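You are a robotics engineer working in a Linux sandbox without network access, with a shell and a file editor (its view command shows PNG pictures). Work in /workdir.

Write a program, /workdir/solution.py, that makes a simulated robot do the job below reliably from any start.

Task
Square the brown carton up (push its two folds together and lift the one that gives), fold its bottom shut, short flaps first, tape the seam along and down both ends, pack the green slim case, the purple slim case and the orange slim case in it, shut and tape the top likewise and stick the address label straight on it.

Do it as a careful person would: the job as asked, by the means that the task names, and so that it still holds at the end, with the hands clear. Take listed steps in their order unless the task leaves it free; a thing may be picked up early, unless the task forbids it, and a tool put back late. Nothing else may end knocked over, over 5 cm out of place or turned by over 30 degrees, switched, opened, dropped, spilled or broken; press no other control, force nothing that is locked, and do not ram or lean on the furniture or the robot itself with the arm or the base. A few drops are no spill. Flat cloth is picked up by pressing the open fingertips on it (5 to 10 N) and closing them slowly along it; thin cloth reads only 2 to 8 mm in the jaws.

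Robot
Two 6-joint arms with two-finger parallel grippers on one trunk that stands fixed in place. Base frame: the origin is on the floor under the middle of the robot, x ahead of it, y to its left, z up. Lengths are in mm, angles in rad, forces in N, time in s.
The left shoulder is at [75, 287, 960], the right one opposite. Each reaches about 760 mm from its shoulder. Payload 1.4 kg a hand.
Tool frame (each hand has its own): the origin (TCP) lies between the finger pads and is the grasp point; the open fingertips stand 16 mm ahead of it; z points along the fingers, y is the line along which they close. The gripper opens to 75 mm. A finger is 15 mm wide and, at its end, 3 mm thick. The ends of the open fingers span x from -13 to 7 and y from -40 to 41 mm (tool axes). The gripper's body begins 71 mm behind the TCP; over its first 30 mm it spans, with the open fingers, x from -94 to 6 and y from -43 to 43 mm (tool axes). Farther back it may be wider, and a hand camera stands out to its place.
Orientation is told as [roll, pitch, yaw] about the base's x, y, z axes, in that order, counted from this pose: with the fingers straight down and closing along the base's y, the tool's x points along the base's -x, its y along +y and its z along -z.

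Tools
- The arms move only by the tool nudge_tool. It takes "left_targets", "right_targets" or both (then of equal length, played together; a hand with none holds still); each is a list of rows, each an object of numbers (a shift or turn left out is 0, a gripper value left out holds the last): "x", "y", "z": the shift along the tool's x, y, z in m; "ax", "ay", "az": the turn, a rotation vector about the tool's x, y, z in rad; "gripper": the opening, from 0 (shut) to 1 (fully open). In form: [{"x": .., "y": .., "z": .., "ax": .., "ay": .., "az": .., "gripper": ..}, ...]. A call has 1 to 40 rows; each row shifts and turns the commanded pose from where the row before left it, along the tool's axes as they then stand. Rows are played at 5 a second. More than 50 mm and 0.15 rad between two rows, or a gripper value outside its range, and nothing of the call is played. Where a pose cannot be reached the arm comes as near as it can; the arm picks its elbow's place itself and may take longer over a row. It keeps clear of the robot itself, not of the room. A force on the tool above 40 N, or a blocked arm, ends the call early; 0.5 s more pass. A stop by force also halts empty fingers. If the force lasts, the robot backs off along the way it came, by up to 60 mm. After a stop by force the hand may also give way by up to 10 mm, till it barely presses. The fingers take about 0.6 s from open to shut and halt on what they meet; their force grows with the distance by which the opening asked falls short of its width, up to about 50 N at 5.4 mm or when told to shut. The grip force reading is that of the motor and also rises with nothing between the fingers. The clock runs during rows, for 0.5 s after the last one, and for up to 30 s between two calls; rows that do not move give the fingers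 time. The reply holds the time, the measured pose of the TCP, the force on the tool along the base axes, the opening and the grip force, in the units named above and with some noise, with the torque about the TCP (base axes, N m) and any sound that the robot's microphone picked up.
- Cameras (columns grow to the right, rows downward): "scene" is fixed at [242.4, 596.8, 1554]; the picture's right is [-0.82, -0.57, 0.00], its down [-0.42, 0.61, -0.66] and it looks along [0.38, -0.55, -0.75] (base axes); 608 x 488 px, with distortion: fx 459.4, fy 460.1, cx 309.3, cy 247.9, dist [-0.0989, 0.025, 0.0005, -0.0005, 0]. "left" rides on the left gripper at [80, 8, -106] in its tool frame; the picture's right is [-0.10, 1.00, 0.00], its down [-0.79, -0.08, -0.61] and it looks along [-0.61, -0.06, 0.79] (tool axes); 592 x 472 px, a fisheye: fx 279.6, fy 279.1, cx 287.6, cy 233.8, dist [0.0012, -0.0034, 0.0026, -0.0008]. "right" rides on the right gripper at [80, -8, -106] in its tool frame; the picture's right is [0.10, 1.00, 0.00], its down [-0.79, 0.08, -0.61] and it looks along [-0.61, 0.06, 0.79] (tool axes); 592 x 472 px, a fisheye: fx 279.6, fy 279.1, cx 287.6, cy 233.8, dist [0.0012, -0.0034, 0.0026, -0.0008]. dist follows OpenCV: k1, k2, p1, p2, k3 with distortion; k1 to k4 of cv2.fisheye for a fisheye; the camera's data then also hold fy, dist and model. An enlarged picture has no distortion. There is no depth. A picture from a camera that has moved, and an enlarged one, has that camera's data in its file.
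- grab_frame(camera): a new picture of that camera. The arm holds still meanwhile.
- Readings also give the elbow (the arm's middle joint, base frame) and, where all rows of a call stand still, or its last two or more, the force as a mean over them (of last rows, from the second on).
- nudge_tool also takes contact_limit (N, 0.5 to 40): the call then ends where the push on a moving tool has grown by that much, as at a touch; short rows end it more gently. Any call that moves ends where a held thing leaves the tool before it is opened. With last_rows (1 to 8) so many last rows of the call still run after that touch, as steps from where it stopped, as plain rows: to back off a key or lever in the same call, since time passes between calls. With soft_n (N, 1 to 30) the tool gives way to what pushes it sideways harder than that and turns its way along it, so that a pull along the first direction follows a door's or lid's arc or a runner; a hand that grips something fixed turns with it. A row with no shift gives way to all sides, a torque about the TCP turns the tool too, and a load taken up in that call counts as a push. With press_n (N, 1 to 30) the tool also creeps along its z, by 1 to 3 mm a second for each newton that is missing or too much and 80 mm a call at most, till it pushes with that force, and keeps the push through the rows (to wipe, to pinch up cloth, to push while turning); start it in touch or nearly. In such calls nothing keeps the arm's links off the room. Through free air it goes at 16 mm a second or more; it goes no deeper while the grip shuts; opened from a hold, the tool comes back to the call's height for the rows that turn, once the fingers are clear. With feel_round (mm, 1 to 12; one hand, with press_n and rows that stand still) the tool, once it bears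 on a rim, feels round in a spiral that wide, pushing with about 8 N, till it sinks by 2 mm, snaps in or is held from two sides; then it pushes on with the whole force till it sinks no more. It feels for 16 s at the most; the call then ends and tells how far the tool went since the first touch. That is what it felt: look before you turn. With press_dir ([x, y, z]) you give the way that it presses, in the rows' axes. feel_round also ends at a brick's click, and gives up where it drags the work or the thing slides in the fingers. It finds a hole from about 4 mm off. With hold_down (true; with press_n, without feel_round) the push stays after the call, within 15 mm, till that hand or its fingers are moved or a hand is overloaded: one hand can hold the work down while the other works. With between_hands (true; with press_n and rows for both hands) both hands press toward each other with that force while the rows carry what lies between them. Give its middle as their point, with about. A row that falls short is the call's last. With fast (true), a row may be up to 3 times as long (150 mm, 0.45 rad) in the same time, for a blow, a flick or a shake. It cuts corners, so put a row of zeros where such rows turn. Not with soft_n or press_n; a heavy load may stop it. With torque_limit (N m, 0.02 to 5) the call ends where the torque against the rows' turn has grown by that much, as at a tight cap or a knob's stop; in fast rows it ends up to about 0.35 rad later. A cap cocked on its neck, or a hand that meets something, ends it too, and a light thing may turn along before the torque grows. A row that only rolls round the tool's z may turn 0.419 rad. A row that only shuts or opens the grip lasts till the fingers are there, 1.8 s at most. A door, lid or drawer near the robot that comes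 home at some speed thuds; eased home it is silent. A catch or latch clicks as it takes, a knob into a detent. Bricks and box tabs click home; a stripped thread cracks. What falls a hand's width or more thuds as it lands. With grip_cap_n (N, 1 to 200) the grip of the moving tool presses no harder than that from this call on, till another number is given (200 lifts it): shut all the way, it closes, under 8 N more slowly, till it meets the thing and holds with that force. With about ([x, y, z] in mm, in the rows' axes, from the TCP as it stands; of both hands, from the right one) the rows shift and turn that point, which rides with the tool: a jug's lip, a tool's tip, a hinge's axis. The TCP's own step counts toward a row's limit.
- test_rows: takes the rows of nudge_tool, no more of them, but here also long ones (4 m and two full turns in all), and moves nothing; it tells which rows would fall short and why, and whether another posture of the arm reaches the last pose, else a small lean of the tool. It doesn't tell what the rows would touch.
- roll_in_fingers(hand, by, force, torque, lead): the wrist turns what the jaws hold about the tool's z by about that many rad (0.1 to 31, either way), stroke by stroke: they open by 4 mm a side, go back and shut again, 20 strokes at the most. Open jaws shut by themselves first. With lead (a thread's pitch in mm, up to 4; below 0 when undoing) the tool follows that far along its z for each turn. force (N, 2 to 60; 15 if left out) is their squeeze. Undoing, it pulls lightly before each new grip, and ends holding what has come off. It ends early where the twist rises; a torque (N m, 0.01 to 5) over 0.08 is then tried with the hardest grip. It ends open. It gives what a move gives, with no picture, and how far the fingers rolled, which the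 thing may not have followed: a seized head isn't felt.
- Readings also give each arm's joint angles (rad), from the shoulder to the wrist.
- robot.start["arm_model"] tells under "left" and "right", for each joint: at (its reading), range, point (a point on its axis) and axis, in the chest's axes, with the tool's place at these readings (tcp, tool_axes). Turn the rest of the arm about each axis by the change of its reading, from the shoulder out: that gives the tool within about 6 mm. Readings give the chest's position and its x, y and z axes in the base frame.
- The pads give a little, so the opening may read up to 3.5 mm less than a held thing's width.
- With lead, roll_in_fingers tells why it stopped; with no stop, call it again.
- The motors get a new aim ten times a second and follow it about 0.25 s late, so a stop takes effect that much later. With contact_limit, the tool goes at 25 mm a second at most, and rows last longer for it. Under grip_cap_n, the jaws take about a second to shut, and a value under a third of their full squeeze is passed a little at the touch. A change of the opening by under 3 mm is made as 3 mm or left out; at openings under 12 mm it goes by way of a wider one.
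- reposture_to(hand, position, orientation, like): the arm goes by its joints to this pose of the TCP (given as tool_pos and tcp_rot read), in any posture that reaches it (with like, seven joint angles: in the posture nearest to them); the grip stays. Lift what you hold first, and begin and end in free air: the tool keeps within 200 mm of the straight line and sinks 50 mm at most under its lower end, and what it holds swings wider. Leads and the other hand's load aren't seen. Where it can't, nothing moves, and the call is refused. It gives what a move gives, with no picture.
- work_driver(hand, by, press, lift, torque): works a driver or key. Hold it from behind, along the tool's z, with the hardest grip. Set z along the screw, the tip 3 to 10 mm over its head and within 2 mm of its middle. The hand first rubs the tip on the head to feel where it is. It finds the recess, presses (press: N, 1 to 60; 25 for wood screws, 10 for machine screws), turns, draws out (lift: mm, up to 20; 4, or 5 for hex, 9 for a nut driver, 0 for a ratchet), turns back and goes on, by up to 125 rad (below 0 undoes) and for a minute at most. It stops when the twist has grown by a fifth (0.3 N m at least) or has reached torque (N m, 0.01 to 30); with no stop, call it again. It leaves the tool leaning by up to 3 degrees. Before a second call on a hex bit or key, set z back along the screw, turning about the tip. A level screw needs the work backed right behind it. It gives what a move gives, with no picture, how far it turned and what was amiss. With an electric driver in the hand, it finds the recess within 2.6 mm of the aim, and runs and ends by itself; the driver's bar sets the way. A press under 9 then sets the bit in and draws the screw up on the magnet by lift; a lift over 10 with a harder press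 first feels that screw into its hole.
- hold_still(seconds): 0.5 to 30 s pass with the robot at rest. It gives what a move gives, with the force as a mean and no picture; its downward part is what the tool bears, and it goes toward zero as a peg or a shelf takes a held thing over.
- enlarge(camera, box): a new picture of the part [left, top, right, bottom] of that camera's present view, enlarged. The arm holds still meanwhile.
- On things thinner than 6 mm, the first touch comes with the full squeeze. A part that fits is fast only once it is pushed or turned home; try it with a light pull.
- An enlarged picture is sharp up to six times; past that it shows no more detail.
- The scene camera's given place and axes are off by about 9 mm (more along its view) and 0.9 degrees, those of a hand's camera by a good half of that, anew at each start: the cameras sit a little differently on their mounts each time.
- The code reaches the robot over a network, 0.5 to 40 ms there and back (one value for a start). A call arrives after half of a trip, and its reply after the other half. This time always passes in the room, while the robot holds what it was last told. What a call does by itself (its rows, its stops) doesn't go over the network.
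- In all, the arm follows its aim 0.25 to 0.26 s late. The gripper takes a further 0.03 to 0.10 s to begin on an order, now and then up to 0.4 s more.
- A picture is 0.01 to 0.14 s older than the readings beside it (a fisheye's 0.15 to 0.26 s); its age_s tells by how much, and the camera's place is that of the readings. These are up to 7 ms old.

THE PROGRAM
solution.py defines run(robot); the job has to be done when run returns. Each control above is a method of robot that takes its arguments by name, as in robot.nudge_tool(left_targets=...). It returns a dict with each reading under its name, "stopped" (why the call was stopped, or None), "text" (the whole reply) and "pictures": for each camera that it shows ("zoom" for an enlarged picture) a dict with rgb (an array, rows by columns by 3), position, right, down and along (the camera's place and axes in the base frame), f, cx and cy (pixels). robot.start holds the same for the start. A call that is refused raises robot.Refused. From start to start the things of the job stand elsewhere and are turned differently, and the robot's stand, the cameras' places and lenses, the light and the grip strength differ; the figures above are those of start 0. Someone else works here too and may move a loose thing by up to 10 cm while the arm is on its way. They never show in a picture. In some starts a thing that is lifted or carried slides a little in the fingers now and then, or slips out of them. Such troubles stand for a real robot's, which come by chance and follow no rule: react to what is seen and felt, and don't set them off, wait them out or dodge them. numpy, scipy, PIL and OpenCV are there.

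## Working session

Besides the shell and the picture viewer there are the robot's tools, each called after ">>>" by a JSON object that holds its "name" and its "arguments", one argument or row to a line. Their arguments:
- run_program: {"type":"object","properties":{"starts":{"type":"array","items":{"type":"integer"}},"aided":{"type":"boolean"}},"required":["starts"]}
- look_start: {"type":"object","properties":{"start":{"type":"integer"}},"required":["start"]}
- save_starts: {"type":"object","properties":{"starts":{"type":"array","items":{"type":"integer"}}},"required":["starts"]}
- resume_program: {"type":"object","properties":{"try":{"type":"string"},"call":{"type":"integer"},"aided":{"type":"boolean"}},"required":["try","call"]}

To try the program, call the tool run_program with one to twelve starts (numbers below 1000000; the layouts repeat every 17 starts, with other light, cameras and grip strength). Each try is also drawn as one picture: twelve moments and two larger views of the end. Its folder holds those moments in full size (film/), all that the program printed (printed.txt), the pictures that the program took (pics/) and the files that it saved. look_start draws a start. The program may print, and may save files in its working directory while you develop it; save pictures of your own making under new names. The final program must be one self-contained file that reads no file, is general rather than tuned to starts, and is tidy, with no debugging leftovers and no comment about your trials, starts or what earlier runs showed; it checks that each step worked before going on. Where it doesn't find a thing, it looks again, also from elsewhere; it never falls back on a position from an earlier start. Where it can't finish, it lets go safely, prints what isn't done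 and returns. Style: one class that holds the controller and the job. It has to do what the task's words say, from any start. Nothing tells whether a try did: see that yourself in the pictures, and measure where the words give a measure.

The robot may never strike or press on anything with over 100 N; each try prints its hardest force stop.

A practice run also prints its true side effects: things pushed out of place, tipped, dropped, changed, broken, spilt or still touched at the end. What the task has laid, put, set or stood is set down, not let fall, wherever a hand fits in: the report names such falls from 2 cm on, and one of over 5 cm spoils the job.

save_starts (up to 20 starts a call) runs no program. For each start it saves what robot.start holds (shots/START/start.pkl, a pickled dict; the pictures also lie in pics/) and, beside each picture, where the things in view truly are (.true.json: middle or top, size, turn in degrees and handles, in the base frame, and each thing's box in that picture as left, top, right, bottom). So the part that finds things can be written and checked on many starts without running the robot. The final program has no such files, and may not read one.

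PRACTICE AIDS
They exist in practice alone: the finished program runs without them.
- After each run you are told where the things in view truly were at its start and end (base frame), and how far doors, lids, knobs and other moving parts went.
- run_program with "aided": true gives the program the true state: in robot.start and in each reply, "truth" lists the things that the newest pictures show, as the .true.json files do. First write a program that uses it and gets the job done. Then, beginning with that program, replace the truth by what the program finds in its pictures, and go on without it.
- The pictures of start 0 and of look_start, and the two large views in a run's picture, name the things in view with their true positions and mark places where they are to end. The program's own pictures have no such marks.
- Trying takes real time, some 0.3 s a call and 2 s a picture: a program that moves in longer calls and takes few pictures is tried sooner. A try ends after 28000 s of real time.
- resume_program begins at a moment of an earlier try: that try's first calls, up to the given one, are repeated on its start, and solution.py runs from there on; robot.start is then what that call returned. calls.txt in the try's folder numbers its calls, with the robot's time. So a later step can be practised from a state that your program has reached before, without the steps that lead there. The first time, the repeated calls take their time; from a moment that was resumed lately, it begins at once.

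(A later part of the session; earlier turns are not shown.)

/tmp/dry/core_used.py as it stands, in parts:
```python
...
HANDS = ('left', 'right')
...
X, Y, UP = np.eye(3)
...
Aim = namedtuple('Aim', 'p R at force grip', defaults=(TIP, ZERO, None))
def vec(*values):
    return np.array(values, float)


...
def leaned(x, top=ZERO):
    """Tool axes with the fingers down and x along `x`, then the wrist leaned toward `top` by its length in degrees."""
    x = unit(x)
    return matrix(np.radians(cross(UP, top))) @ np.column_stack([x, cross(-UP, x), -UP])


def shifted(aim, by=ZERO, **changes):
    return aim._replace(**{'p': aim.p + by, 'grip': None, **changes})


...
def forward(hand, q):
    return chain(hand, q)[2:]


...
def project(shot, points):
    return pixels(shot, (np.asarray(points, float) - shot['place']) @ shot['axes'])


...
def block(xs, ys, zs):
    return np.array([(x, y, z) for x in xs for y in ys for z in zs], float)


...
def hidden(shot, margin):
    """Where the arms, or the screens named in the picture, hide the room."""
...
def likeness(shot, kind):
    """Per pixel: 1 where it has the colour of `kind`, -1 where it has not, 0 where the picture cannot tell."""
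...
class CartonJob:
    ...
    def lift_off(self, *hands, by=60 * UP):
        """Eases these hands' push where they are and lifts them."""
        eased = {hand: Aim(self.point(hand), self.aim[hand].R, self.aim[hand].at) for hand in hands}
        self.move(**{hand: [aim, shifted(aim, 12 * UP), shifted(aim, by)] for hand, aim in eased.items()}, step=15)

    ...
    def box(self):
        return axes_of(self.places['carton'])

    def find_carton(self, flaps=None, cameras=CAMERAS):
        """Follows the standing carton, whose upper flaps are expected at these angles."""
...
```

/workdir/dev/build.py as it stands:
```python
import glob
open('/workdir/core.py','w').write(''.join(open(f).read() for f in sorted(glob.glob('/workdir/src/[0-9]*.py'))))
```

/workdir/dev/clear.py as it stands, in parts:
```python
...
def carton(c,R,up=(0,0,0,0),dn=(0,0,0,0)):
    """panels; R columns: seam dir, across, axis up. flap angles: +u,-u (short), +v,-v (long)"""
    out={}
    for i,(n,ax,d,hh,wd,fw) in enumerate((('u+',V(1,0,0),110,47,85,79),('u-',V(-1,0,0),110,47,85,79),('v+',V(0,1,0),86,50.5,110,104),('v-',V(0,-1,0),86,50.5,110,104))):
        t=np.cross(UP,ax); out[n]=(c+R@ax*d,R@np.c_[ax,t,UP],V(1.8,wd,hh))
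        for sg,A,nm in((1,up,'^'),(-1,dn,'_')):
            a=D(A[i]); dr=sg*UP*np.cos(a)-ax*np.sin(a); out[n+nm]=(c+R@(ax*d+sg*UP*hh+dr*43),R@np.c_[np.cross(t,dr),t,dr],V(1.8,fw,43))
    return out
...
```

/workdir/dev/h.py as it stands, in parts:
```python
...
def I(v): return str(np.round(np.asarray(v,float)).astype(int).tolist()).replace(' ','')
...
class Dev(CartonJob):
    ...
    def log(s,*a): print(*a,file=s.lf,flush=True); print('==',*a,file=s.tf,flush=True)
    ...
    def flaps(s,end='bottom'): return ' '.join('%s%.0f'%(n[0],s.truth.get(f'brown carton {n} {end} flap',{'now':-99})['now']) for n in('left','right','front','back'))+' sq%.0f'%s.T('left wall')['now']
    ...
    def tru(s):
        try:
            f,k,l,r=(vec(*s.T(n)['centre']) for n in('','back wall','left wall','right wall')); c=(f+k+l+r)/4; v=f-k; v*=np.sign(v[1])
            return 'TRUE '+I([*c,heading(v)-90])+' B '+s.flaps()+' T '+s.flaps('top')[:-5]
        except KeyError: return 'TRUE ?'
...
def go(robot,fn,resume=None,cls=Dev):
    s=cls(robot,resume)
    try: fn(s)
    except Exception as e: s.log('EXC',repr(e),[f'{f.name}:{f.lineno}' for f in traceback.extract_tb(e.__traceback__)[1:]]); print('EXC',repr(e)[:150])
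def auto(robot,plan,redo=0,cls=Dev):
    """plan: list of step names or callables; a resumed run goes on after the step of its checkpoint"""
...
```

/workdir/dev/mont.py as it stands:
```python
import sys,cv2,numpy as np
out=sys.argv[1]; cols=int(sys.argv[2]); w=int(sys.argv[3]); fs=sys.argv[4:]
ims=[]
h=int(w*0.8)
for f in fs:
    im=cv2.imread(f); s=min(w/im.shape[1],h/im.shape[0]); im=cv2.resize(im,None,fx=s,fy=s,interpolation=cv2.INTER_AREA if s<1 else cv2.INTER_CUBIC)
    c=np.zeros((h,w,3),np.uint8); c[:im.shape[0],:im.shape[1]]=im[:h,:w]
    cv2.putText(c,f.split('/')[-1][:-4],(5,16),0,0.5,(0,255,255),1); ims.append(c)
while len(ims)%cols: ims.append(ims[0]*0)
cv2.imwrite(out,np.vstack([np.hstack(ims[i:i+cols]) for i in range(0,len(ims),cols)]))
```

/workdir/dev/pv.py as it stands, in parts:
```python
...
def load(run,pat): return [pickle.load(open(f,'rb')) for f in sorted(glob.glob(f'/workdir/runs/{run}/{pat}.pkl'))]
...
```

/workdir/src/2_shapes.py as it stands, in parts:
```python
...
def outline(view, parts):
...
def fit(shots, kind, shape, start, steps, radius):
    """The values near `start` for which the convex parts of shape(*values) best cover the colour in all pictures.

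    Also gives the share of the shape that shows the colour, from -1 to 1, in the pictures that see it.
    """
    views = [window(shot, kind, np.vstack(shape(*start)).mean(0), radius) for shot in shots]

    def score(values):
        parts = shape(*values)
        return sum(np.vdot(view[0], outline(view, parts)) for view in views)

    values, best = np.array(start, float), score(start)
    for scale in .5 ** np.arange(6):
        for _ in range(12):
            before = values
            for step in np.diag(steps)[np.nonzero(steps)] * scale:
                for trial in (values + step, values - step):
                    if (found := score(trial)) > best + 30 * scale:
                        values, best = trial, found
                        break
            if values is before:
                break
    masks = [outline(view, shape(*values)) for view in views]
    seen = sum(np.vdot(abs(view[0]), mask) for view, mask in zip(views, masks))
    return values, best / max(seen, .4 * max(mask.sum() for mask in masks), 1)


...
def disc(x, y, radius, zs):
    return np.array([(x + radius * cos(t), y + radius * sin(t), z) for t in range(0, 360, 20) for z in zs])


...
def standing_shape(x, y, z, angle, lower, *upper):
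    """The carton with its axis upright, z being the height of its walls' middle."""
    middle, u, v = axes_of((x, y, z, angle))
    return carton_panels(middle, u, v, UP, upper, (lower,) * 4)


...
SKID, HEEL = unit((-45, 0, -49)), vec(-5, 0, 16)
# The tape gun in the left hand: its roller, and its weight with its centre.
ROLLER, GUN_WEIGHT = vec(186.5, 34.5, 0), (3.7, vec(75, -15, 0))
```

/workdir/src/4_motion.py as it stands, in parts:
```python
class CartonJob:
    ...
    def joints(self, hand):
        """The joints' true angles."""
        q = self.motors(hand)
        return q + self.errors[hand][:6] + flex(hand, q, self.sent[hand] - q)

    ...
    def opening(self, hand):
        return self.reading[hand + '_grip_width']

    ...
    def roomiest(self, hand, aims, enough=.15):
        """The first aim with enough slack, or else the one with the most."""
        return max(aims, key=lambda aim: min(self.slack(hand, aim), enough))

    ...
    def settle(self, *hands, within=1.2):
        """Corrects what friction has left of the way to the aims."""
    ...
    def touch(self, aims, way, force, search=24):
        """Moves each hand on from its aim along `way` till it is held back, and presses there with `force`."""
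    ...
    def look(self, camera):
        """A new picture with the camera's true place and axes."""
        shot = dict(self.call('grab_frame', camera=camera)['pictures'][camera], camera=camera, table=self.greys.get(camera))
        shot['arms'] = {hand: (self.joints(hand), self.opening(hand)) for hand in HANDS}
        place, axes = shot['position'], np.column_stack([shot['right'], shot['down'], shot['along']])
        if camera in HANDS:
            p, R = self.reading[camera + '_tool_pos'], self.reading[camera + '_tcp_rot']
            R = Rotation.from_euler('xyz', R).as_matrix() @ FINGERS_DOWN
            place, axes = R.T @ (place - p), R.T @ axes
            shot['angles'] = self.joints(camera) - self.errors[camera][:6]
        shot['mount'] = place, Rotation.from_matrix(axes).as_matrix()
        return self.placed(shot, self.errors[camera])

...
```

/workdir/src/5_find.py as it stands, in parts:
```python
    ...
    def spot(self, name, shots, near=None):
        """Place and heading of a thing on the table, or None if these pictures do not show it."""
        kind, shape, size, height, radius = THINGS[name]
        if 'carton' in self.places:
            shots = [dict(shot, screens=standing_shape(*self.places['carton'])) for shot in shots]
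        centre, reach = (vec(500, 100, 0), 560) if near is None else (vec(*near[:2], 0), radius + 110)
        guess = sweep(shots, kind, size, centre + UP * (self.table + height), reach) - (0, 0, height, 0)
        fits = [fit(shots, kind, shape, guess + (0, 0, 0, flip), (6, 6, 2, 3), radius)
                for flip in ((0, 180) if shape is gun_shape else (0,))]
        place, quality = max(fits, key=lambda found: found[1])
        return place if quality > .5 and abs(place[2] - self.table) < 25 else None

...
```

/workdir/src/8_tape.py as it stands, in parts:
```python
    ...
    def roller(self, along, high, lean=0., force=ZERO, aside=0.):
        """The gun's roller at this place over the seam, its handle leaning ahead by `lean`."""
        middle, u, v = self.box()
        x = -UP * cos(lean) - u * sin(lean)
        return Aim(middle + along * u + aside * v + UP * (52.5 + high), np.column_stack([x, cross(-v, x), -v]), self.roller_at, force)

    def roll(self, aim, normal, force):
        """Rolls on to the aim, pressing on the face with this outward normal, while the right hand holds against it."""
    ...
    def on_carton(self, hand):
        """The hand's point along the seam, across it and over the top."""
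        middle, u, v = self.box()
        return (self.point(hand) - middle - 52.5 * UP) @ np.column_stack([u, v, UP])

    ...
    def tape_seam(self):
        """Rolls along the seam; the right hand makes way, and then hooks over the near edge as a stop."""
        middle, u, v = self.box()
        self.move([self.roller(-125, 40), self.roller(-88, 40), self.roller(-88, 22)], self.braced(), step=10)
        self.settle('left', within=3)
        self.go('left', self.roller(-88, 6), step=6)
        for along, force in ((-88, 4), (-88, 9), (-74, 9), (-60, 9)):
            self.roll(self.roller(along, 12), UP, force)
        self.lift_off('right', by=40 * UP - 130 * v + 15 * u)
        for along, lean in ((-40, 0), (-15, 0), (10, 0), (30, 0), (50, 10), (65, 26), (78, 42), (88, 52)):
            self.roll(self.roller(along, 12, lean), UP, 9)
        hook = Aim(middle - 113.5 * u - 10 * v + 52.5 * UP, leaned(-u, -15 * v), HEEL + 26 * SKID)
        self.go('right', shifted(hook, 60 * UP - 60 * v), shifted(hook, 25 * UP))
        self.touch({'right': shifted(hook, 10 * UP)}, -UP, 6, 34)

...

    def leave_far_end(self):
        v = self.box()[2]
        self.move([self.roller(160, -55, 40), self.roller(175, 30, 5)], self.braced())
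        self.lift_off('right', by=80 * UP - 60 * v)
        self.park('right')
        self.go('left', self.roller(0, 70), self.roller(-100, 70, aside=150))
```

```bash
cd /workdir; cat src/1_vision.py; cat dev/s5.py; cat dev/T dev/L dev/F; grep -n "roll \|==" runs/082_start4/trace.txt | tail -70
```

```text
# Joint angles (degrees) from which the cameras are calibrated; the first is the resting place.
SURVEY = {
    'left': [(-25, -38, 128, 62, 78, -30), (38, 31, 63, 74, 137, -82), (66, 38, 102, 63, 168, -56),
             (-11, -34, 149, -18, 90, -53), (48, 6, 161, -60, 143, -48), (56, 40, 61, 77, 158, 80),
             (39, 40, 46, 73, 130, 79), (44, 17, 76, 79, 105, 95), (43, 13, 65, 71, 91, 46),
             (-41, 1, 161, -31, 24, 109), (-18, 15, 161, -63, 59, 57), (12, -37, 153, -32, 71, 101),
             (-24, 24, 47, 79, 57, -25)],
    'right': [(0, -25, 116, 66, 75, 0), (52, 46, 61, 57, 149, -70), (66, 32, 49, 78, 169, -20),
              (43, -26, 107, 42, 94, -68), (3, -26, 104, 50, 55, -87), (59, 27, 145, -78, 142, -88),
              (46, 34, 137, -66, 103, -76), (-10, -37, 149, -3, 61, -32), (48, 16, 135, -63, 77, 82),
              (-12, -1, 115, 70, 17, 72), (40, 30, 54, 73, 75, 92), (60, 14, 85, 60, 112, 107),
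              (55, 57, 43, 59, 148, 44)]}
# Further postures from which either hand looks for what did not show.
LOOKOUTS = (-25, -38, 128, 62, 78, -30), (5, 5, 95, 62, 85, 0), (35, 0, 95, 70, 105, 40)
# Likely size of each camera's errors: six joint offsets, shift and twist of the mount, focal length.
SPREAD = np.array([[.03] * 6 + [4.] * 3 + [.006] * 3 + [.005]] * 2 + [[0.] * 6 + [7.] * 3 + [.01] * 3 + [.005]])


def pixels(shot, local):
    """Pixels of points given in the camera's axes."""
    off_axis = np.hypot(local[..., 0], local[..., 1]) + 1e-9
    k = shot['dist']
    if shot['model'] == 'fisheye':
        angle = np.arctan2(off_axis, local[..., 2])
        radius = angle * np.polyval([*k[::-1], 1], np.minimum(angle, 1.4) ** 2)
    else:
        radius = off_axis / np.maximum(local[..., 2], .01 * off_axis)
        radius = radius * np.polyval([k[1], k[0], 1], np.minimum(radius, 1.2) ** 2)
    scale = vec(shot['f'], shot['fy']) / (1 + shot['stretch'])
    return local[..., :2] * (radius / off_axis)[..., None] * scale + (shot['cx'], shot['cy'])


def project(shot, points):
    return pixels(shot, (np.asarray(points, float) - shot['place']) @ shot['axes'])


def rays(shot, where):
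    """Unit rays in the camera's axes through these pixels."""
    K = np.array([[shot['f'], 0, shot['cx']], [0, shot['fy'], shot['cy']], [0, 0, 1]])
    undistort = cv2.fisheye.undistortPoints if shot['model'] == 'fisheye' else cv2.undistortPoints
    flat = undistort(np.asarray(where, float).reshape(-1, 1, 2), K, np.array(shot['dist'], float))[:, 0]
    along = np.column_stack([flat, np.ones(len(flat))])
    return along / np.linalg.norm(along, axis=1, keepdims=True)


def block(xs, ys, zs):
    return np.array([(x, y, z) for x in xs for y in ys for z in zs], float)


def rod(a, b, radius):
    side = unit(cross(b - a, vec(.3, .5, .8)))
    ring = [radius * (side * cos(t) + cross(unit(b - a), side) * sin(t)) for t in range(0, 360, 45)]
    return np.array([a + (b - a) * t + r for t in np.linspace(0, 1, 4) for r in ring])


def robot_parts(hand, q, opening):
    """Point clouds of the arm's convex parts: fingers, rail and motor first."""
    places, _, p, R = chain(hand, q)
    profile = ((16, -5, 2), (-12, -31, 7), (-33, -50, 16), (-51, -95, 24), (-70, -95, 26))
    parts = [np.vstack([block((x, 7), (s * opening / 2, s * (opening / 2 + thick)), (z,)) for z, x, thick in pair])
             for s in (1, -1) for pair in zip(profile, profile[1:])]
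    parts += [block((-97, -45, 7), (-44, 0, 44), (-68, -92)), rod(vec(-46, 0, -90), vec(-46, 0, -200), 34),
              rod(vec(-20, 8 * SIDE[hand], -126), vec(105, 8 * SIDE[hand], -126), 22)]
    links = [rod(places[i] - 30 * unit(places[i + 1] - places[i]), places[i + 1] + 30 * unit(places[i + 1] - places[i]), 52)
             for i in (1, 2, 3)]
    return [part @ R.T + p for part in parts] + links


def hidden(shot, margin):
    """Where the arms, or the screens named in the picture, hide the room."""
    mask = np.zeros(shot['rgb'].shape[:2], np.uint8)
    parts = [part for hand, (q, opening) in shot['arms'].items()
             for part in robot_parts(hand, q, opening)[:9 if hand == shot['camera'] else None]]
    for part in parts + shot.get('screens', []):
        local = (part - shot['place']) @ shot['axes']
        local = local[local[:, 2] > .1 * np.linalg.norm(local, axis=1)]
        if len(local) > 2:
            cv2.fillConvexPoly(mask, cv2.convexHull(pixels(shot, local).astype(np.int32)), 1)
    return cv2.dilate(mask, np.ones((2 * margin + 1,) * 2, np.uint8)) > 0


def features(shot):
    """Rays and descriptors of the picture's landmarks."""
    grey = cv2.resize(cv2.cvtColor(shot['rgb'], cv2.COLOR_RGB2GRAY), None, fx=2, fy=2, interpolation=cv2.INTER_CUBIC)
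    free = cv2.resize((~hidden(shot, 20)).astype(np.uint8), None, fx=2, fy=2, interpolation=cv2.INTER_NEAREST)
    points, looks = cv2.SIFT_create(1500, contrastThreshold=.02, enable_precise_upscale=True).detectAndCompute(grey, free)
    if len(points) < 2:
        return np.tile(UP, (2, 1)), np.zeros((2, 128), np.float32)
    return rays(shot, np.array([point.pt for point in points]) / 2 - .25), np.sqrt(looks / looks.sum(1, keepdims=True))


def matches(a, b):
    """Index pairs of the landmarks that two pictures share."""
    alike = a['looks'] @ b['looks'].T
    j = alike.argmax(1)
    second, first = np.partition(alike, -2, 1)[:, -2:].T
    i = np.flatnonzero((alike.argmax(0)[j] == np.arange(len(j))) & (1 - first < .6 * (1 - second)))
    A, B = a['rays'][i], b['rays'][j[i]]
    skew = np.cross(A @ a['axes'].T, B @ b['axes'].T) @ unit(a['place'] - b['place'] + 1e-6)
    keep = (A[:, 2] > .3) & (B[:, 2] > .3) & (abs(skew) < .15)
    if keep.sum() < 15:
        return []
    i, A, B = i[keep], A[keep], B[keep]
    agree = cv2.findEssentialMat(A[:, :2] / A[:, 2:], B[:, :2] / B[:, 2:], np.eye(3), cv2.RANSAC, .999, .004)[1]
    return [] if agree is None or agree.sum() < 14 else [(k, j[k]) for k in i[agree.ravel() > 0]]


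def sightings(shots):
    """Picture number, landmark number and ray for each sighting of a landmark seen at least three times."""
    leader, groups = {}, {}

    def root(key):
        while leader.setdefault(key, key) != key:
            key = leader[key]
        return key

    shots = [dict(shot, **dict(zip(('rays', 'looks'), features(shot)))) for shot in shots]
    for a in range(len(shots)):
        for b in range(a):
            for i, j in matches(shots[a], shots[b]):
                leader[root((a, i))] = root((b, j))
    for key in list(leader):
        groups.setdefault(root(key), []).append(key)
    tracks = [[key for key in group if sum(key[0] == other[0] for other in group) == 1] for group in groups.values()]
    tracks = [t for t in tracks if len(t) >= 3 and np.ptp([shots[a]['place'] for a, _ in t], axis=0).max() > 60]
    if len(tracks) < 40:
        raise RuntimeError('too few landmarks to calibrate the cameras')
    seen = [(a, n, shots[a]['rays'][i]) for n, track in enumerate(tracks) for a, i in track]
    return [np.array(column) for column in zip(*seen)]


def ray_misses(origins, directions, landmark, weights):
    """Each ray's angular miss of the point nearest to all rays of its landmark."""
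    across = (np.eye(3) - directions[:, :, None] * directions[:, None]) * weights[:, None, None]
    terms = np.concatenate([across, across @ origins[:, :, None]], 2)
    sums = np.add.reduceat(terms, np.flatnonzero(np.diff(landmark, prepend=-1)))
    points = np.linalg.solve(sums[:, :, :3] + 1e-9 * np.eye(3), sums[:, :, 3:])[landmark, :, 0] - origins
    return points / np.linalg.norm(points, axis=1, keepdims=True) - directions
import sys; sys.path.insert(0,'/workdir/dev')
from job import *
def run(robot):
    b=start(robot,4,('063_start4',178)); b.quiet=True; h='left'
    assert 15<b.r['left_grip_width']<26
    c,u,v=boxpose(b); B=np.c_[u,v,UP]; psi=np.arctan2(u[1],u[0]); top=c+UP*52.5
    RO=ROLLER+V(11,-5*np.sign(gunR(psi,0)[:,1]@u),0); b.aim[h]=b.aim[h].but(b.aim[h].R@(RO-ROLLER),at=RO)
    def say(tag,pic=False):
        b.log(b.n,tag,(b.point(h)-top)@B,'F',b.extra(h)@B,heard(b.last))
        if pic: b.pic('right',tag)
    def at(x,z,l,F=Z3): return roller(top+u*x+UP*z,psi,l,F).but(at=RO)
    def brace(f): return b.aim['right'].but(F=b.aim['right'].F*UP+u*f)
    def gl(tag,x,z,l,n,N,pic=False): glide(b,h,at(x,z,l),n,N,step=8,turn=.06,right=brace(N*(n@u)*.6)); say(tag,pic); return heard(b.last)
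    b.zoom(top,170,'before')
    for x in(88,94,100,105):
        if gl('top',x,12,52,UP,9) and x>90: break
    p=(b.point(h)-top)@B; b.move('edge',left=[at(p[0],14,52),at(135,14,52),at(135,-14,52)],step=6); say('edge'); b.settle(h,n=1,tol=3); say('edge')
    b.move('touch',left=at(120,-12,52,-2*u),step=5); say('touch')
    for z in(-12,-12,-22,-32,-42,-52,-62,-72): gl('far',122,z,52,u,7)
    for l in(45,38,30):
        if gl('lean',122,-65,l,u,5): break
    b.move('away',left=at(160,-55,40),right=brace(0)); say('away'); b.pic('left'); b.move('away',left=at(175,30,5)); say('away'); b.pic('left')
    b.move('away',left=[at(0,60,0),roller(top-u*100+v*200+UP*50,psi,0)]); b.zoom(top,170,'all'); see(b,'all',cams=())
    b.move('again',left=[at(-20,60,0),at(-20,20,0)]); b.move('down',left=at(-20,12,0,-UP*4),step=6); say('down')
    for x in(-20,10,40): gl('again',x,12,0,UP,9)
    for z in(40,70,100,130,160): b.move('up',left=at(40,z,0)); say('up')
    b.move('away',left=roller(top-u*100+v*200+UP*120,psi,0)); say('away'); b.zoom(top,170,'all')
    b.move('off',right=b.aim['right'].but(UP*90-v*30,F=Z3))
    b.move('look',right=Aim(top-u*135-v*50+UP*60,leaned(-u,-v*15))); b.pic('right')
if __name__=='__main__': run(None)
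#!/bin/bash
# trace of run $1 from call $2 (to $3)
awk -v a=$2 -v b=${3:-99999} '/^#/{n=substr($1,2)+0} n>=a&&n<=b' /workdir/runs/$1*/trace.txt | grep -v "settle:" | sed -E 's/ t[0-9]+ ([a-z_]+):[0-9]+[^ ]* / \1 /; s/_shape//' | cut -c1-150
#!/bin/bash
# logs of the newest N runs (all starts of those runs)
cd /workdir/runs; n=$(ls | cut -c1-3 | sort -u | tail -n ${1:-1}); for k in $n; do for d in ${k}_*; do echo "--- $d"; sed 's/  */ /g' $d/log.txt | cut -c1-${2:-260}; done; done
#!/bin/bash
# montage of film frames: F run i j k...
r=$(ls -d /workdir/runs/$1* | head -1); shift; fs=(); a=($r/film/*.png); for i in "$@"; do fs+=("${a[$i]}"); done
python3 /workdir/dev/mont.py /workdir/dev/a.png ${C:-3} ${W:-500} "${fs[@]}"
1:== resumed ('079_start4', 264) 1.00
10:== CK 276 fetch_gun TRUE [415,33,876,23] B l90 r90 f90 b84 sq90 T l0 r1 f0 b1 t443
22:    roll [-131,0,-49] [8,-2,-2] [11,37,1] ['rip']
26:    roll [-129,5,-43] [6,-1,0] [11,37,1] ['rip']
30:    roll [-128,5,-22] [7,-1,0] [11,37,1] ['rip']
33:    roll [-120,2,-12] [1,-3,-1] [11,36,1] []
34:== CK 288 tape_near_end TRUE [415,33,876,23] B l90 r90 f90 b84 sq90 T l0 r1 f1 b1 t461
44:    roll [-87,-1,17] [0,-1,-3] [10,37,2] []
48:    roll [-89,6,13] [0,-3,-10] [10,37,2] ['rip']
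52:    roll [-75,-1,12] [0,-1,-8] [10,37,1] ['rip']
56:    roll [-60,-4,13] [0,1,-8] [10,37,1] ['rip']
61:    roll [-39,-1,13] [0,2,-9] [26,-93,45] ['rip']
65:    roll [-13,0,13] [0,2,-9] [26,-94,45] ['rip']
69:    roll [10,1,11] [0,1,-9] [26,-94,45] ['rip']
73:    roll [33,0,11] [0,1,-9] [26,-94,45] ['rip']
77:    roll [47,2,10] [0,1,-9] [26,-94,45] ['rip']
81:    roll [58,2,9] [1,0,-9] [26,-94,45] ['rip']
84:    roll [72,0,10] [1,1,-9] [26,-94,45] []
88:    roll [90,1,10] [1,0,-9] [26,-94,45] ['rip']
96:== CK 314 tape_seam TRUE [412,40,876,23] B l90 r90 f90 b90 sq90 T l0 r1 f5 b1 t501
100:    roll [92,1,10] [1,0,-9] [-114,-15,-7] ['rip']
103:    roll [97,0,10] [2,0,-9] [-114,-15,-7] []
106:    roll [106,0,11] [2,0,-9] [-114,-15,-7] []
109:    roll [140,4,-40] [0,-1,-1] [-115,-15,-8] []
116:    roll [122,1,-24] [-7,0,3] [-126,-18,-7] []
119:    roll [121,0,-17] [-7,0,4] [-126,-18,-7] []
122:    roll [120,-1,-20] [-7,0,3] [-127,-18,-7] []
125:    roll [119,-1,-26] [-7,0,1] [-127,-18,-7] []
128:    roll [118,-2,-31] [-8,0,-1] [-127,-18,-7] []
131:    roll [117,1,-50] [-7,0,-2] [-127,-18,-7] []
134:    roll [117,1,-60] [-7,-1,-2] [-127,-18,-7] []
137:    roll [116,3,-79] [-5,-1,2] [-127,-18,-7] []
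141:    roll [118,0,-67] [-5,-1,3] [-126,-17,-7] ['snap']
144:    roll [122,-1,-57] [-5,-1,2] [-126,-17,-7] []
145:== CK 332 tape_far_end TRUE [395,42,876,28] B l90 r90 f90 b90 sq90 T l0 r1 f1 b1 t521
151:== CK 336 leave_far_end TRUE [396,42,876,28] B l90 r90 f90 b90 sq90 T l0 r1 f1 b1 t533
158:== CK 342 lay_gun_down TRUE [396,42,876,28] B l90 r90 f90 b90 sq90 T l0 r1 f1 b1 t549
168:== CK 356 chk TRUE [396,42,876,28] B l90 r90 f90 b90 sq90 T l0 r1 f1 b1 t571
```

```bash
cd /workdir
python3 - <<'E'
import re
p='src/8_tape.py'; s=open(p).read()
a=s.index("        hook = Aim(middle - 113.5"); b=s.index("    def leave_far_end")
s=s[:a]+'''
    def hook(self):
        """Sets both fingers of the right hand over the near edge, as a stop for the carton."""

        def over_edge(height):
            middle, u, _ = self.box()
            return self.roomiest('right', [Aim(middle - 113.5 * u + (52.5 + height) * UP, leaned(-u, -pitch * u),
                                               HEEL + 24 * SKID, grip=64) for pitch in range(0, 30, 5)], .1)

        self.go('right', shifted(over_edge(60), -70 * self.box()[2], grip=64), over_edge(40), rest=2)
        self.find_carton((90, 90, 90, 90), ('scene', 'right'))
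        self.touch({'right': over_edge(10)}, -UP, 6, 34)
        self.find_carton((90, 90, 90, 90), ('scene', 'right'))

    def tape_far_end(self):
        """Rolls over the far edge and down that end, where leaning the gun back cuts the tape."""
        u = self.box()[1]
        for along in range(96, 130, 5):
            if self.on_carton('left')[2] > 0:
                self.roll(self.roller(along, 12, 52), UP, 9)
        self.go('left', self.roller(135, -12, 52), step=6)
        self.settle('left', within=3)
        for force in (3, 3, 7, 7, 7):
            self.roll(self.roller(125, -12, 52), u, force)
            if force == 7 and self.on_carton('left')[2] > -18:
                break
        for high in (-24, -34, -44, -54, -62):
            self.roll(self.roller(125, high, 52), u, 7)
        for lean in (45, 38, 30):
            self.roll(self.roller(125, -62, lean), u, 5)

'''+s[b:]
s=s.replace('''        """Rolls along the seam; the right hand makes way, and then hooks over the near edge as a stop."""''','''        """Rolls along the seam; the right hand makes way once the tape holds the flaps."""''')
s=s.replace("            self.roll(self.roller(along, 12, lean), UP, 9)\n\n","            self.roll(self.roller(along, 12, lean), UP, 9)\n        self.hook()\n\n")
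open(p,'w').write(s)
p='src/4_motion.py'; s=open(p).read()
s=s.replace("""        shot['arms'] = {hand: (self.joints(hand), self.opening(hand)) for hand in HANDS}
""","""        shot['arms'] = {hand: (self.joints(hand), self.opening(hand)) for hand in HANDS}
        p, R = forward('left', self.joints('left'))
        shot['screens'] = [part @ R.T + p for part in HELD_GUN] if self.load['left'] is GUN_WEIGHT else []
""")
open(p,'w').write(s)
p='src/5_find.py'; s=open(p).read()
s=s.replace("screens=standing_shape(*self.places['carton']))","screens=shot['screens'] + standing_shape(*self.places['carton']))")
open(p,'w').write(s)
p='src/2_shapes.py'; s=open(p).read()
s=s.replace("""# The tape gun in the left hand: its roller, and its weight with its centre.
ROLLER, GUN_WEIGHT = vec(186.5, 34.5, 0), (3.7, vec(75, -15, 0))""","""# The tape gun in the left hand: its roller, its weight with its centre, and its outline.
ROLLER, GUN_WEIGHT = vec(186.5, 34.5, 0), (3.7, vec(75, -15, 0))
HELD_GUN = block((-108, 16), (-11, 11), (-16, 8)), np.vstack([disc(80, -25, 56, (-33, 25)), disc(186, 30, 16, (-33, 25))])""")
open(p,'w').write(s)
E
grep -n "GUN_WEIGHT" src/*.py; sed -i 's/if self.load\[.left.\] is GUN_WEIGHT else/if self.load["left"][0] else/; s/self.load\["left"\]/self.load['"'left'"']/' src/4_motion.py; grep -n "HELD_GUN" src/4_motion.py
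cat > solution.py <<'E'
import sys; sys.path.insert(0,'/workdir/dev')
from h import *
def lat(s):
    s.find_carton((90,90,90,90),('scene','right'))
    for along,aside in((-70,24),(-70,18),(-70,13),(-70,-24),(-70,-18),(-70,-13),(-70,0)):
        k=len(s.sounds)
        s.go('left',s.roller(along,40,aside=aside),s.roller(along,22,aside=aside)); s.settle('left',within=2)
        s.go('left',s.roller(along,6,aside=aside),step=6)
        for a,f in((along,4),(along,9),(along+20,9),(along+40,9)): s.roll(s.roller(a,12,aside=aside),UP,f)
        s.log('aside',aside,I(s.on_carton('left')),s.sounds[k:])
        s.lift_off('left',by=(130 if len(s.sounds)>k else 30)*UP); s.log(s.sounds[k:],s.tru())
def run(robot): auto(robot,[0]*8+['fetch_gun','tape_near_end','tape_seam','tape_far_end','leave_far_end',lat,'lay_gun_down',chk])
E
```

```text
src/2_shapes.py:203:ROLLER, GUN_WEIGHT = vec(186.5, 34.5, 0), (3.7, vec(75, -15, 0))
src/4_motion.py:229:        shot['screens'] = [part @ R.T + p for part in HELD_GUN] if self.load['left'] is GUN_WEIGHT else []
src/8_tape.py:55:        self.load['left'] = GUN_WEIGHT
229:        shot['screens'] = [part @ R.T + p for part in HELD_GUN] if self.load['left'][0] else []
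```

>>> {"name": "resume_program", "arguments": {
  "try": "079_start4",
  "call": 264,
  "aided": true
}}

```text
start 4: the program ran to its end; ended at 497 s after 48 calls; force stops 0; side effects: parcel gun is still touched; picture: runs/083_start4/film.png
truly, at the start (base frame, mm): brown carton middle [435.0, 235.0, 742.0], turned -90.0 degrees; green slim case middle [317.0, -175.0, 759.0], turned -90.0 degrees; brown carton inside top [390.0, 235.0, 828.0], turned -90.0 degrees; purple slim case middle [401.0, -175.0, 759.0], turned -90.0 degrees; orange slim case middle [485.0, -175.0, 759.0], turned -90.0 degrees; address label middle [605.0, -180.0, 815.0], turned -90.0 degrees; brown carton right bottom flap middle [345.0, 40.0, 745.0], turned to -0.0 degrees (shut 90.0, open 0.0); brown carton back bottom flap middle [341.0, 65.0, 752.0], turned to 0.0 degrees (shut 90.0, open 0.0); brown carton back wall middle [435.0, 65.0, 752.0], turned to 178.0 degrees (shut 90.0, open 0.0); brown carton front bottom flap middle [341.0, 235.0, 742.0], turned to 0.0 degrees (shut 90.0, open 0.0); brown carton left bottom flap middle [345.0, 260.0, 749.0], turned to 0.0 degrees (shut 90.0, open 0.0); brown carton back top flap middle [529.0, 65.0, 752.0], turned to 0.0 degrees (shut 90.0, open 0.0); brown carton left wall middle [435.0, 260.0, 749.0], turned to 2.0 degrees (shut 90.0, open 0.0); label feeder middle [631.0, -180.0, 777.0], turned -90.0 degrees; brown carton front top flap middle [529.0, 235.0, 742.0], turned to 0.0 degrees (shut 90.0, open 0.0); brown carton left top flap middle [525.0, 260.0, 749.0], turned to 0.0 degrees (shut 90.0, open 0.0)
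truly, at the end (base frame, mm): brown carton middle [378.0, 119.0, 876.0], turned -157.0 degrees; green slim case middle [317.0, -175.0, 759.0], turned -90.0 degrees; brown carton inside top [412.0, 39.0, 921.0], turned -157.0 degrees; purple slim case middle [401.0, -175.0, 759.0], turned -90.0 degrees; orange slim case middle [485.0, -175.0, 759.0], turned -90.0 degrees; address label middle [605.0, -180.0, 815.0], turned -90.0 degrees; red tape gun middle [560.0, 101.0, 1069.0], turned -154.0 degrees; brown carton right bottom flap middle [349.0, 12.0, 923.0], turned to 90.0 degrees (shut 90.0, open 0.0); brown carton right wall middle [309.0, -5.0, 876.0], turned to 89.8 degrees (shut 90.0, open 0.0); brown carton back bottom flap middle [429.0, -1.0, 927.0], turned to 90.1 degrees (shut 90.0, open 0.0); brown carton front bottom flap middle [395.0, 79.0, 927.0], turned to 90.3 degrees (shut 90.0, open 0.0); brown carton back wall middle [446.0, -41.0, 876.0], turned to 90.2 degrees (shut 90.0, open 0.0); brown carton right top flap middle [310.0, -4.0, 786.0], turned to 1.2 degrees (shut 90.0, open 0.0); brown carton left wall middle [515.0, 83.0, 876.0], turned to 89.8 degrees (shut 90.0, open 0.0); brown carton front top flap middle [380.0, 116.0, 783.0], turned to 4.6 degrees (shut 90.0, open 0.0); brown carton left top flap middle [515.0, 83.0, 786.0], turned to 0.0 degrees (shut 90.0, open 0.0)
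truly, parts that move: brown carton right bottom flap turns from 90 (shut) to 0 (open) degrees: -0 at the start, -0 to 90 on the way, 90 at the end; brown carton back bottom flap turns from 90 (shut) to 0 (open) degrees: 0 at the start, 0 to 90.1 on the way, 90.1 at the end; brown carton back wall turns from 90 (shut) to 0 (open) degrees: 178 at the start, 90.2 to 178 on the way, 90.2 at the end; brown carton front bottom flap turns from 90 (shut) to 0 (open) degrees: 0 at the start, 0 to 90.3 on the way, 90.3 at the end; brown carton left bottom flap turns from 90 (shut) to 0 (open) degrees: 0 at the start, 0 to 90 on the way, 90 at the end; brown carton back top flap turns from 90 (shut) to 0 (open) degrees: 0 at the start, 0 to 0 on the way, 0 at the end; brown carton left wall turns from 90 (shut) to 0 (open) degrees: 2 at the start, 2 to 89.8 on the way, 89.8 at the end; brown carton front top flap turns from 90 (shut) to 0 (open) degrees: 0 at the start, 0 to 4.6 on the way, 4.6 at the end
EXC RuntimeError('the carton does not stand as it should')
```

```bash
cd /workdir; dev/L; dev/T 083 35 | cut -c1-140; ls runs/083_start4/*.png; python3 dev/mont.py dev/a.png 2 600 $(ls runs/083_start4/p*.png | tail -2)
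```

```text
--- 083_start4
resumed ('079_start4', 264) 1.00
CK 276 fetch_gun TRUE [415,33,876,23] B l90 r90 f90 b84 sq90 T l0 r1 f0 b1 t443
CK 290 tape_near_end TRUE [415,33,876,23] B l90 r90 f90 b84 sq90 T l0 r1 f1 b1 t463
follow standing_shape None q0.83 l0.000 TRUE [412,39,876,23] B l90 r90 f90 b90 sq90 T l0 r1 f5 b1
EXC RuntimeError('the carton does not stand as it should') ['main:90', 'tape_seam:1223', 'hook:1234', 'find_carton:1028', 'require:504']
#268 come_to l p[387,380,872] e[0,1,-1] r[0,0,0] F[0,0,0] g60 m0.52
spot tape gun [395,334,739,101] d[-5,3,0] q0.87
#272 take_gun l p[383,380,797] e[-3,1,0] r[0,1,0] F[0,0,0] g60 m0.51
#274 take_gun l p[386,380,763] e[0,1,0] r[0,0,0] F[0,0,0] g60 m0.51
#275 take_gun l p[387,380,763] e[1,1,0] r[0,0,0] F[0,0,0] g22 m0.51
#276 fetch_gun l p[384,377,892] e[-2,-1,-1] r[-1,1,0] F[0,0,0] g22 m0.50
== CK 276 fetch_gun TRUE [415,33,876,23] B l90 r90 f90 b84 sq90 T l0 r1 f0 b1 t443
#277 tape_near_end l p[216,159,998] e[-4,-1,2] r[0,0,-1] F[2,-3,-2] g22 m0.34
#278 tape_near_end l p[266,-31,870] e[-10,3,-6] r[1,2,0] F[2,-2,-2] g22 m0.41
#283 touch l p[298,-22,877] e[2,2,0] r[0,0,0] F[1,-1,-1] g22 m0.42
#284 touch l p[299,-22,876] e[-1,1,0] r[0,0,-1] F[1,-1,-1] g22 m0.43
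#285 touch l p[299,-21,874] e[-6,0,-3] r[1,0,-2] F[1,0,0] g22 m0.43
#286 touch l p[297,-23,878] e[-3,0,2] r[0,1,-1] F[5,-1,-2] g22 m0.43
  #287>> heard: rip
#287 roll l p[293,-25,877] e[-4,-1,1] r[0,1,-2] F[9,-1,-4] g22 m0.43
#287 roll r p[407,66,928] e[-3,6,0] r[0,0,0] F[-5,-4,-10] g0 m0.33
    roll [-131,1,-49] [8,-5,-4] [11,37,1] ['rip']
  #288>> heard: rip
#288 roll l p[293,-22,885] e[0,4,-7] r[1,0,-1] F[6,2,0] g22 m0.47
#288 roll r p[407,67,928] e[-2,6,0] r[0,0,0] F[-5,-4,-10] g0 m0.33
    roll [-129,3,-42] [6,-1,0] [11,37,1] ['rip']
  #289>> heard: rip
#289 roll l p[294,-20,905] e[-1,5,-5] r[1,0,-1] F[7,2,0] g22 m0.53
#289 roll r p[407,66,928] e[-3,6,-1] r[0,0,0] F[-5,-4,-10] g0 m0.33
    roll [-128,5,-21] [7,-1,0] [11,37,1] ['rip']
#290 roll l p[302,-21,915] e[6,4,2] r[1,-1,0] F[1,-2,-1] g22 m0.54
#290 roll r p[407,65,927] e[-3,4,-1] r[0,0,0] F[0,-2,-10] g0 m0.33
    roll [-121,1,-12] [1,-2,-1] [10,36,1] []
== CK 290 tape_near_end TRUE [415,33,876,23] B l90 r90 f90 b84 sq90 T l0 r1 f1 b1 t463
#291 tape_seam l p[339,-3,950] e[6,5,1] r[1,-1,0] F[0,-1,-1] g22 m0.70
#291 tape_seam r p[406,66,928] e[-3,6,0] r[0,0,0] F[0,-1,-10] g0 m0.33
#296 tape_seam l p[340,-16,951] e[8,-8,19] r[-2,-2,-1] F[1,-1,-2] g22 m0.64
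#297 roll l p[328,-4,944] e[-5,5,-7] r[1,1,-1] F[1,-2,-4] g22 m0.71
#297 roll r p[407,66,928] e[-3,6,0] r[0,0,0] F[0,-1,-11] g0 m0.33
    roll [-90,6,18] [0,-2,-4] [10,37,2] []
  #298>> heard: rip
#298 roll l p[333,-9,945] e[1,-1,0] r[1,-1,-1] F[1,-1,-9] g22 m0.69
#298 roll r p[407,66,928] e[-3,6,0] r[0,0,0] F[0,-1,-11] g0 m0.33
    roll [-88,-1,18] [0,-1,-9] [10,37,2] ['rip']
#299 roll l p[346,-6,946] e[1,-4,1] r[0,-1,-2] F[0,1,-8] g22 m0.70
#299 roll r p[407,66,928] e[-3,6,0] r[0,0,0] F[0,-1,-11] g0 m0.33
    roll [-74,-4,19] [0,1,-8] [10,37,2] []
  #300>> heard: rip
#300 roll l p[359,1,946] e[1,-2,0] r[0,0,-1] F[-1,2,-8] g22 m0.72
#300 roll r p[407,66,928] e[-3,5,0] r[0,0,0] F[0,-1,-11] g0 m0.33
    roll [-60,-2,20] [0,2,-8] [10,37,1] ['rip']
#301 lift_off r p[475,-46,972] e[1,0,4] r[0,-1,0] F[0,0,-1] g0 m-0.05
  #302>> heard: rip
#302 roll l p[376,12,946] e[0,1,-1] r[1,0,-1] F[0,2,-9] g22 m0.75
#302 roll r p[475,-46,973] e[1,1,5] r[0,-1,0] F[0,0,-1] g0 m-0.05
    roll [-39,1,20] [0,2,-9] [27,-93,46] ['rip']
  #303>> heard: rip
#303 roll l p[398,24,945] e[-1,2,-2] r[1,0,-1] F[0,0,-10] g22 m0.79
#303 roll r p[475,-46,973] e[1,1,5] r[0,-1,0] F[0,0,-1] g0 m-0.05
    roll [-15,3,18] [0,0,-10] [27,-93,46] ['rip']
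  #304>> heard: rip
#304 roll l p[421,32,945] e[0,0,0] r[1,0,-1] F[0,1,-9] g22 m0.77
#304 roll r p[475,-46,973] e[1,1,5] r[0,-1,0] F[0,0,-1] g0 m-0.05
    roll [10,0,18] [0,0,-9] [27,-93,46] ['rip']
  #305>> heard: rip
#305 roll l p[441,41,944] e[2,0,0] r[0,0,-1] F[0,1,-9] g22 m0.72
#305 roll r p[476,-46,972] e[2,0,4] r[0,-1,0] F[0,0,-1] g0 m-0.05
    roll [32,0,18] [0,1,-9] [27,-94,45] ['rip']
  #306>> heard: rip
#306 roll l p[460,52,944] e[2,3,0] r[0,0,0] F[0,0,-9] g22 m0.59
#306 roll r p[476,-46,972] e[2,0,4] r[0,-1,0] F[0,0,-1] g0 m-0.05
    roll [53,2,18] [0,0,-9] [27,-94,45] ['rip']
#307 roll l p[466,52,942] e[-6,-3,-2] r[0,2,-1] F[0,1,-9] g22 m0.46
#307 roll r p[476,-46,972] e[2,0,4] r[0,-1,0] F[0,0,-1] g0 m-0.05
    roll [58,0,16] [1,1,-9] [27,-94,45] []
  #308>> heard: rip
#308 roll l p[482,62,941] e[-2,2,-1] r[0,0,0] F[1,0,-9] g22 m0.38
#308 roll r p[476,-46,972] e[2,0,4] r[0,-1,0] F[0,0,-1] g0 m-0.05
    roll [77,2,15] [1,0,-9] [27,-94,45] ['rip']
  #309>> heard: rip
#309 roll l p[492,65,940] e[-1,0,-1] r[0,0,0] F[1,0,-9] g22 m0.34
#309 roll r p[476,-46,972] e[2,0,4] r[0,-1,0] F[0,0,-1] g0 m-0.05
    roll [88,1,14] [1,0,-9] [27,-94,46] ['rip']
#310 hook r p[307,-17,969] e[-2,2,2] r[1,1,0] F[0,0,-1] g64 m0.11
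== EXC RuntimeError('the carton does not stand as it should') ['main:90', 'tape_seam:1223', 'hook:1234', 'find_carton:1028', 'require:504']
runs/083_start4/film.png
runs/083_start4/p265_left.png
runs/083_start4/p266_right.png
runs/083_start4/p267_scene.png
runs/083_start4/p269_left.png
runs/083_start4/p270_right.png
runs/083_start4/p271_scene.png
runs/083_start4/p311_scene.png
runs/083_start4/p312_right.png
```

View /workdir/dev/a.png

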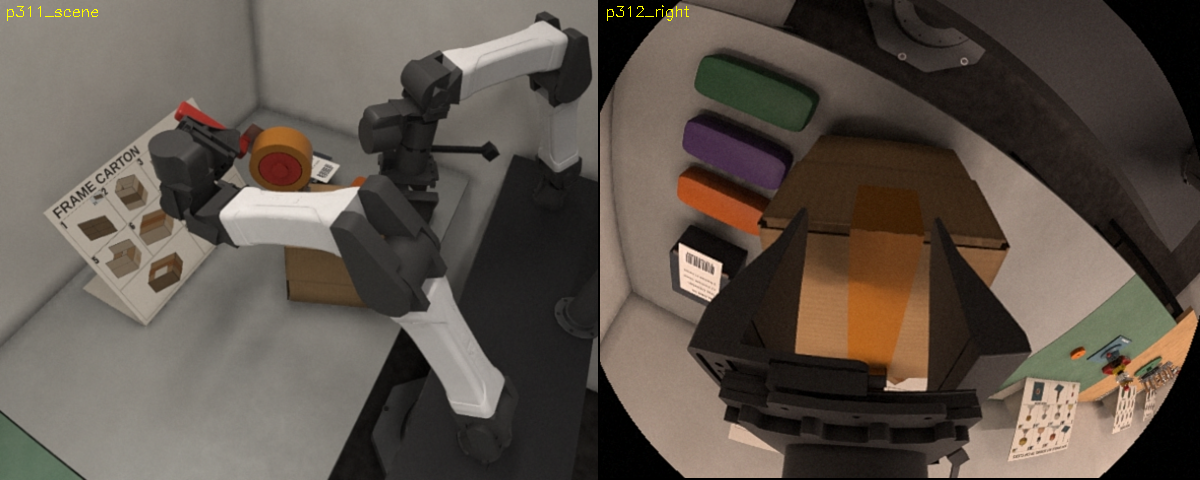

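```bash
cd /workdir; python3 dev/build.py; cat > /tmp/v.py <<'E'
import sys,pickle
from core import *
o=[]
for f in sys.argv[2:]:
    sh=pickle.load(open(f,'rb')); 
    L=likeness(sh,sys.argv[1]); o.append(cv2.resize(np.dstack([(L*127+128).astype(np.uint8)]*3),(500,400)))
    raw=cv2.GaussianBlur(sh['rgb'].astype(np.float32),(0,0),.8); r,g,b=np.moveaxis(np.log(raw+3)-sh['table'],2,0)
    if 'right' in f:
        for n,(x,y) in dict(walltape=(283,205),toptape=(277,290),wall=(225,195),top=(220,290),lowflap=(280,160),orange=(110,195)).items(): print(n,np.round([r[y,x]-g[y,x],g[y,x]-b[y,x],r[y,x]],2))
cv2.imwrite('dev/a.png',np.hstack(o))
E
dev/py /tmp/v.py card runs/083_start4/p311_scene.pkl runs/083_start4/p312_right.pkl
```

```text
walltape [ 0.48  1.17 -0.71]
toptape [0.43 0.81 0.18]
wall [ 0.23  0.33 -0.72]
top [0.21 0.34 0.2 ]
lowflap [ 0.21  0.35 -0.77]
orange [0.65 0.64 0.26]
```

View /workdir/dev/a.png

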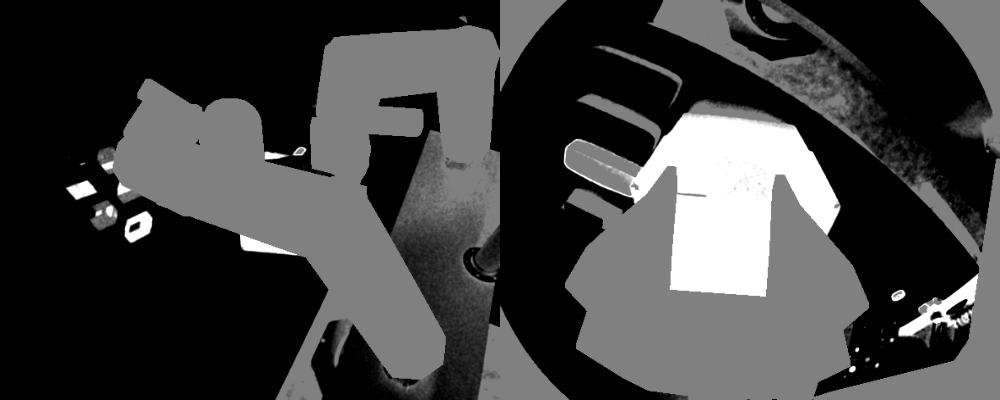

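```bash
cd /workdir; sed -i 's/return values, best \/ max(seen, .4 \* max/return values, best \/ max(seen, .25 * max/' src/2_shapes.py; python3 dev/build.py; cat > /tmp/v.py <<'E'
import sys,pickle
from core import *
np.set_printoptions(precision=1,suppress=True)
d=pickle.load(open('runs/083_start4/ck290.pk','rb')); g=d['places']['carton'].copy(); print(g); g[5:]=90
sh=[pickle.load(open(f'runs/083_start4/{f}.pkl','rb')) for f in('p311_scene','p312_right')]
for s in(sh,sh[1:]):
  for dx in((0,0,0),(10,-10,3),(-10,10,-3)):
    gg=g.copy(); gg[[0,1,3]]+=dx
    print(fit(s,'card',standing_shape,gg,(20,20,0,4,0,0,0,4,4),290))
E
dev/py /tmp/v.py
```

```text
Traceback (most recent call last):
  File "/tmp/v.py", line 4, in <module>
    d=pickle.load(open('runs/083_start4/ck290.pk','rb')); g=d['places']['carton'].copy(); print(g); g[5:]=90
ModuleNotFoundError: No module named 'core_used'
```

```bash
cd /workdir; cat dev/py; sed -i 's/^from core import \*/import core; sys.modules["core_used"]=core\nfrom core import */' /tmp/v.py; dev/py /tmp/v.py
```

```text
#!/bin/bash
PYTHONPATH=$PYTHONPATH:/workdir/dev exec timeout ${T:-500} python3 "$@"
[412.5  28.1 874.   24.4   0.   90.   90.   90.   85. ]
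(array([411.2,  38.1, 874. ,  21.4,   0. ,  90. ,  90. ,  90. ,  90. ]), np.float32(0.8340546))
(array([411.9,  37.5, 874. ,  21.1,   0. ,  90. ,  90. ,  90. ,  90. ]), np.float32(0.84012806))
(array([411.9,  38.1, 874. ,  21.4,   0. ,  90. ,  90. ,  90. ,  90. ]), np.float32(0.83388966))
(array([411.2,  40.6, 874. ,  23.1,   0. ,  90. ,  90. ,  90. ,  90. ]), np.float32(0.99001956))
(array([412.5,  38.1, 874. ,  21. ,   0. ,  90. ,  90. ,  90. ,  90. ]), np.float32(0.99502033))
(array([411.9,  38.1, 874. ,  21.4,   0. ,  90. ,  90. ,  90. ,  90. ]), np.float32(0.9902808))
```

```bash
cd /workdir; cat >> /tmp/v.py <<'E'
o=[]
for s in sh:
    im=s['rgb'][:,:,::-1].copy(); im[hidden(s,3)]//=2
    for gg,c in(([411.2,38.1,874,21.4],(0,255,0)),([410,35,874,24.4],(255,0,255))):
        for p in standing_shape(*gg,0,90,90,90,90):
            q=p[[0,1,3,2,0]]; q=np.vstack([np.linspace(a,b,12) for a,b in zip(q,q[1:])]); cv2.polylines(im,[project(s,q).astype(np.int32)],False,c,1)
    o.append(cv2.resize(im,(750,600)))
cv2.imwrite('dev/a.png',np.hstack(o))
E
dev/py /tmp/v.py >/dev/null
```

```text
(no output)
```

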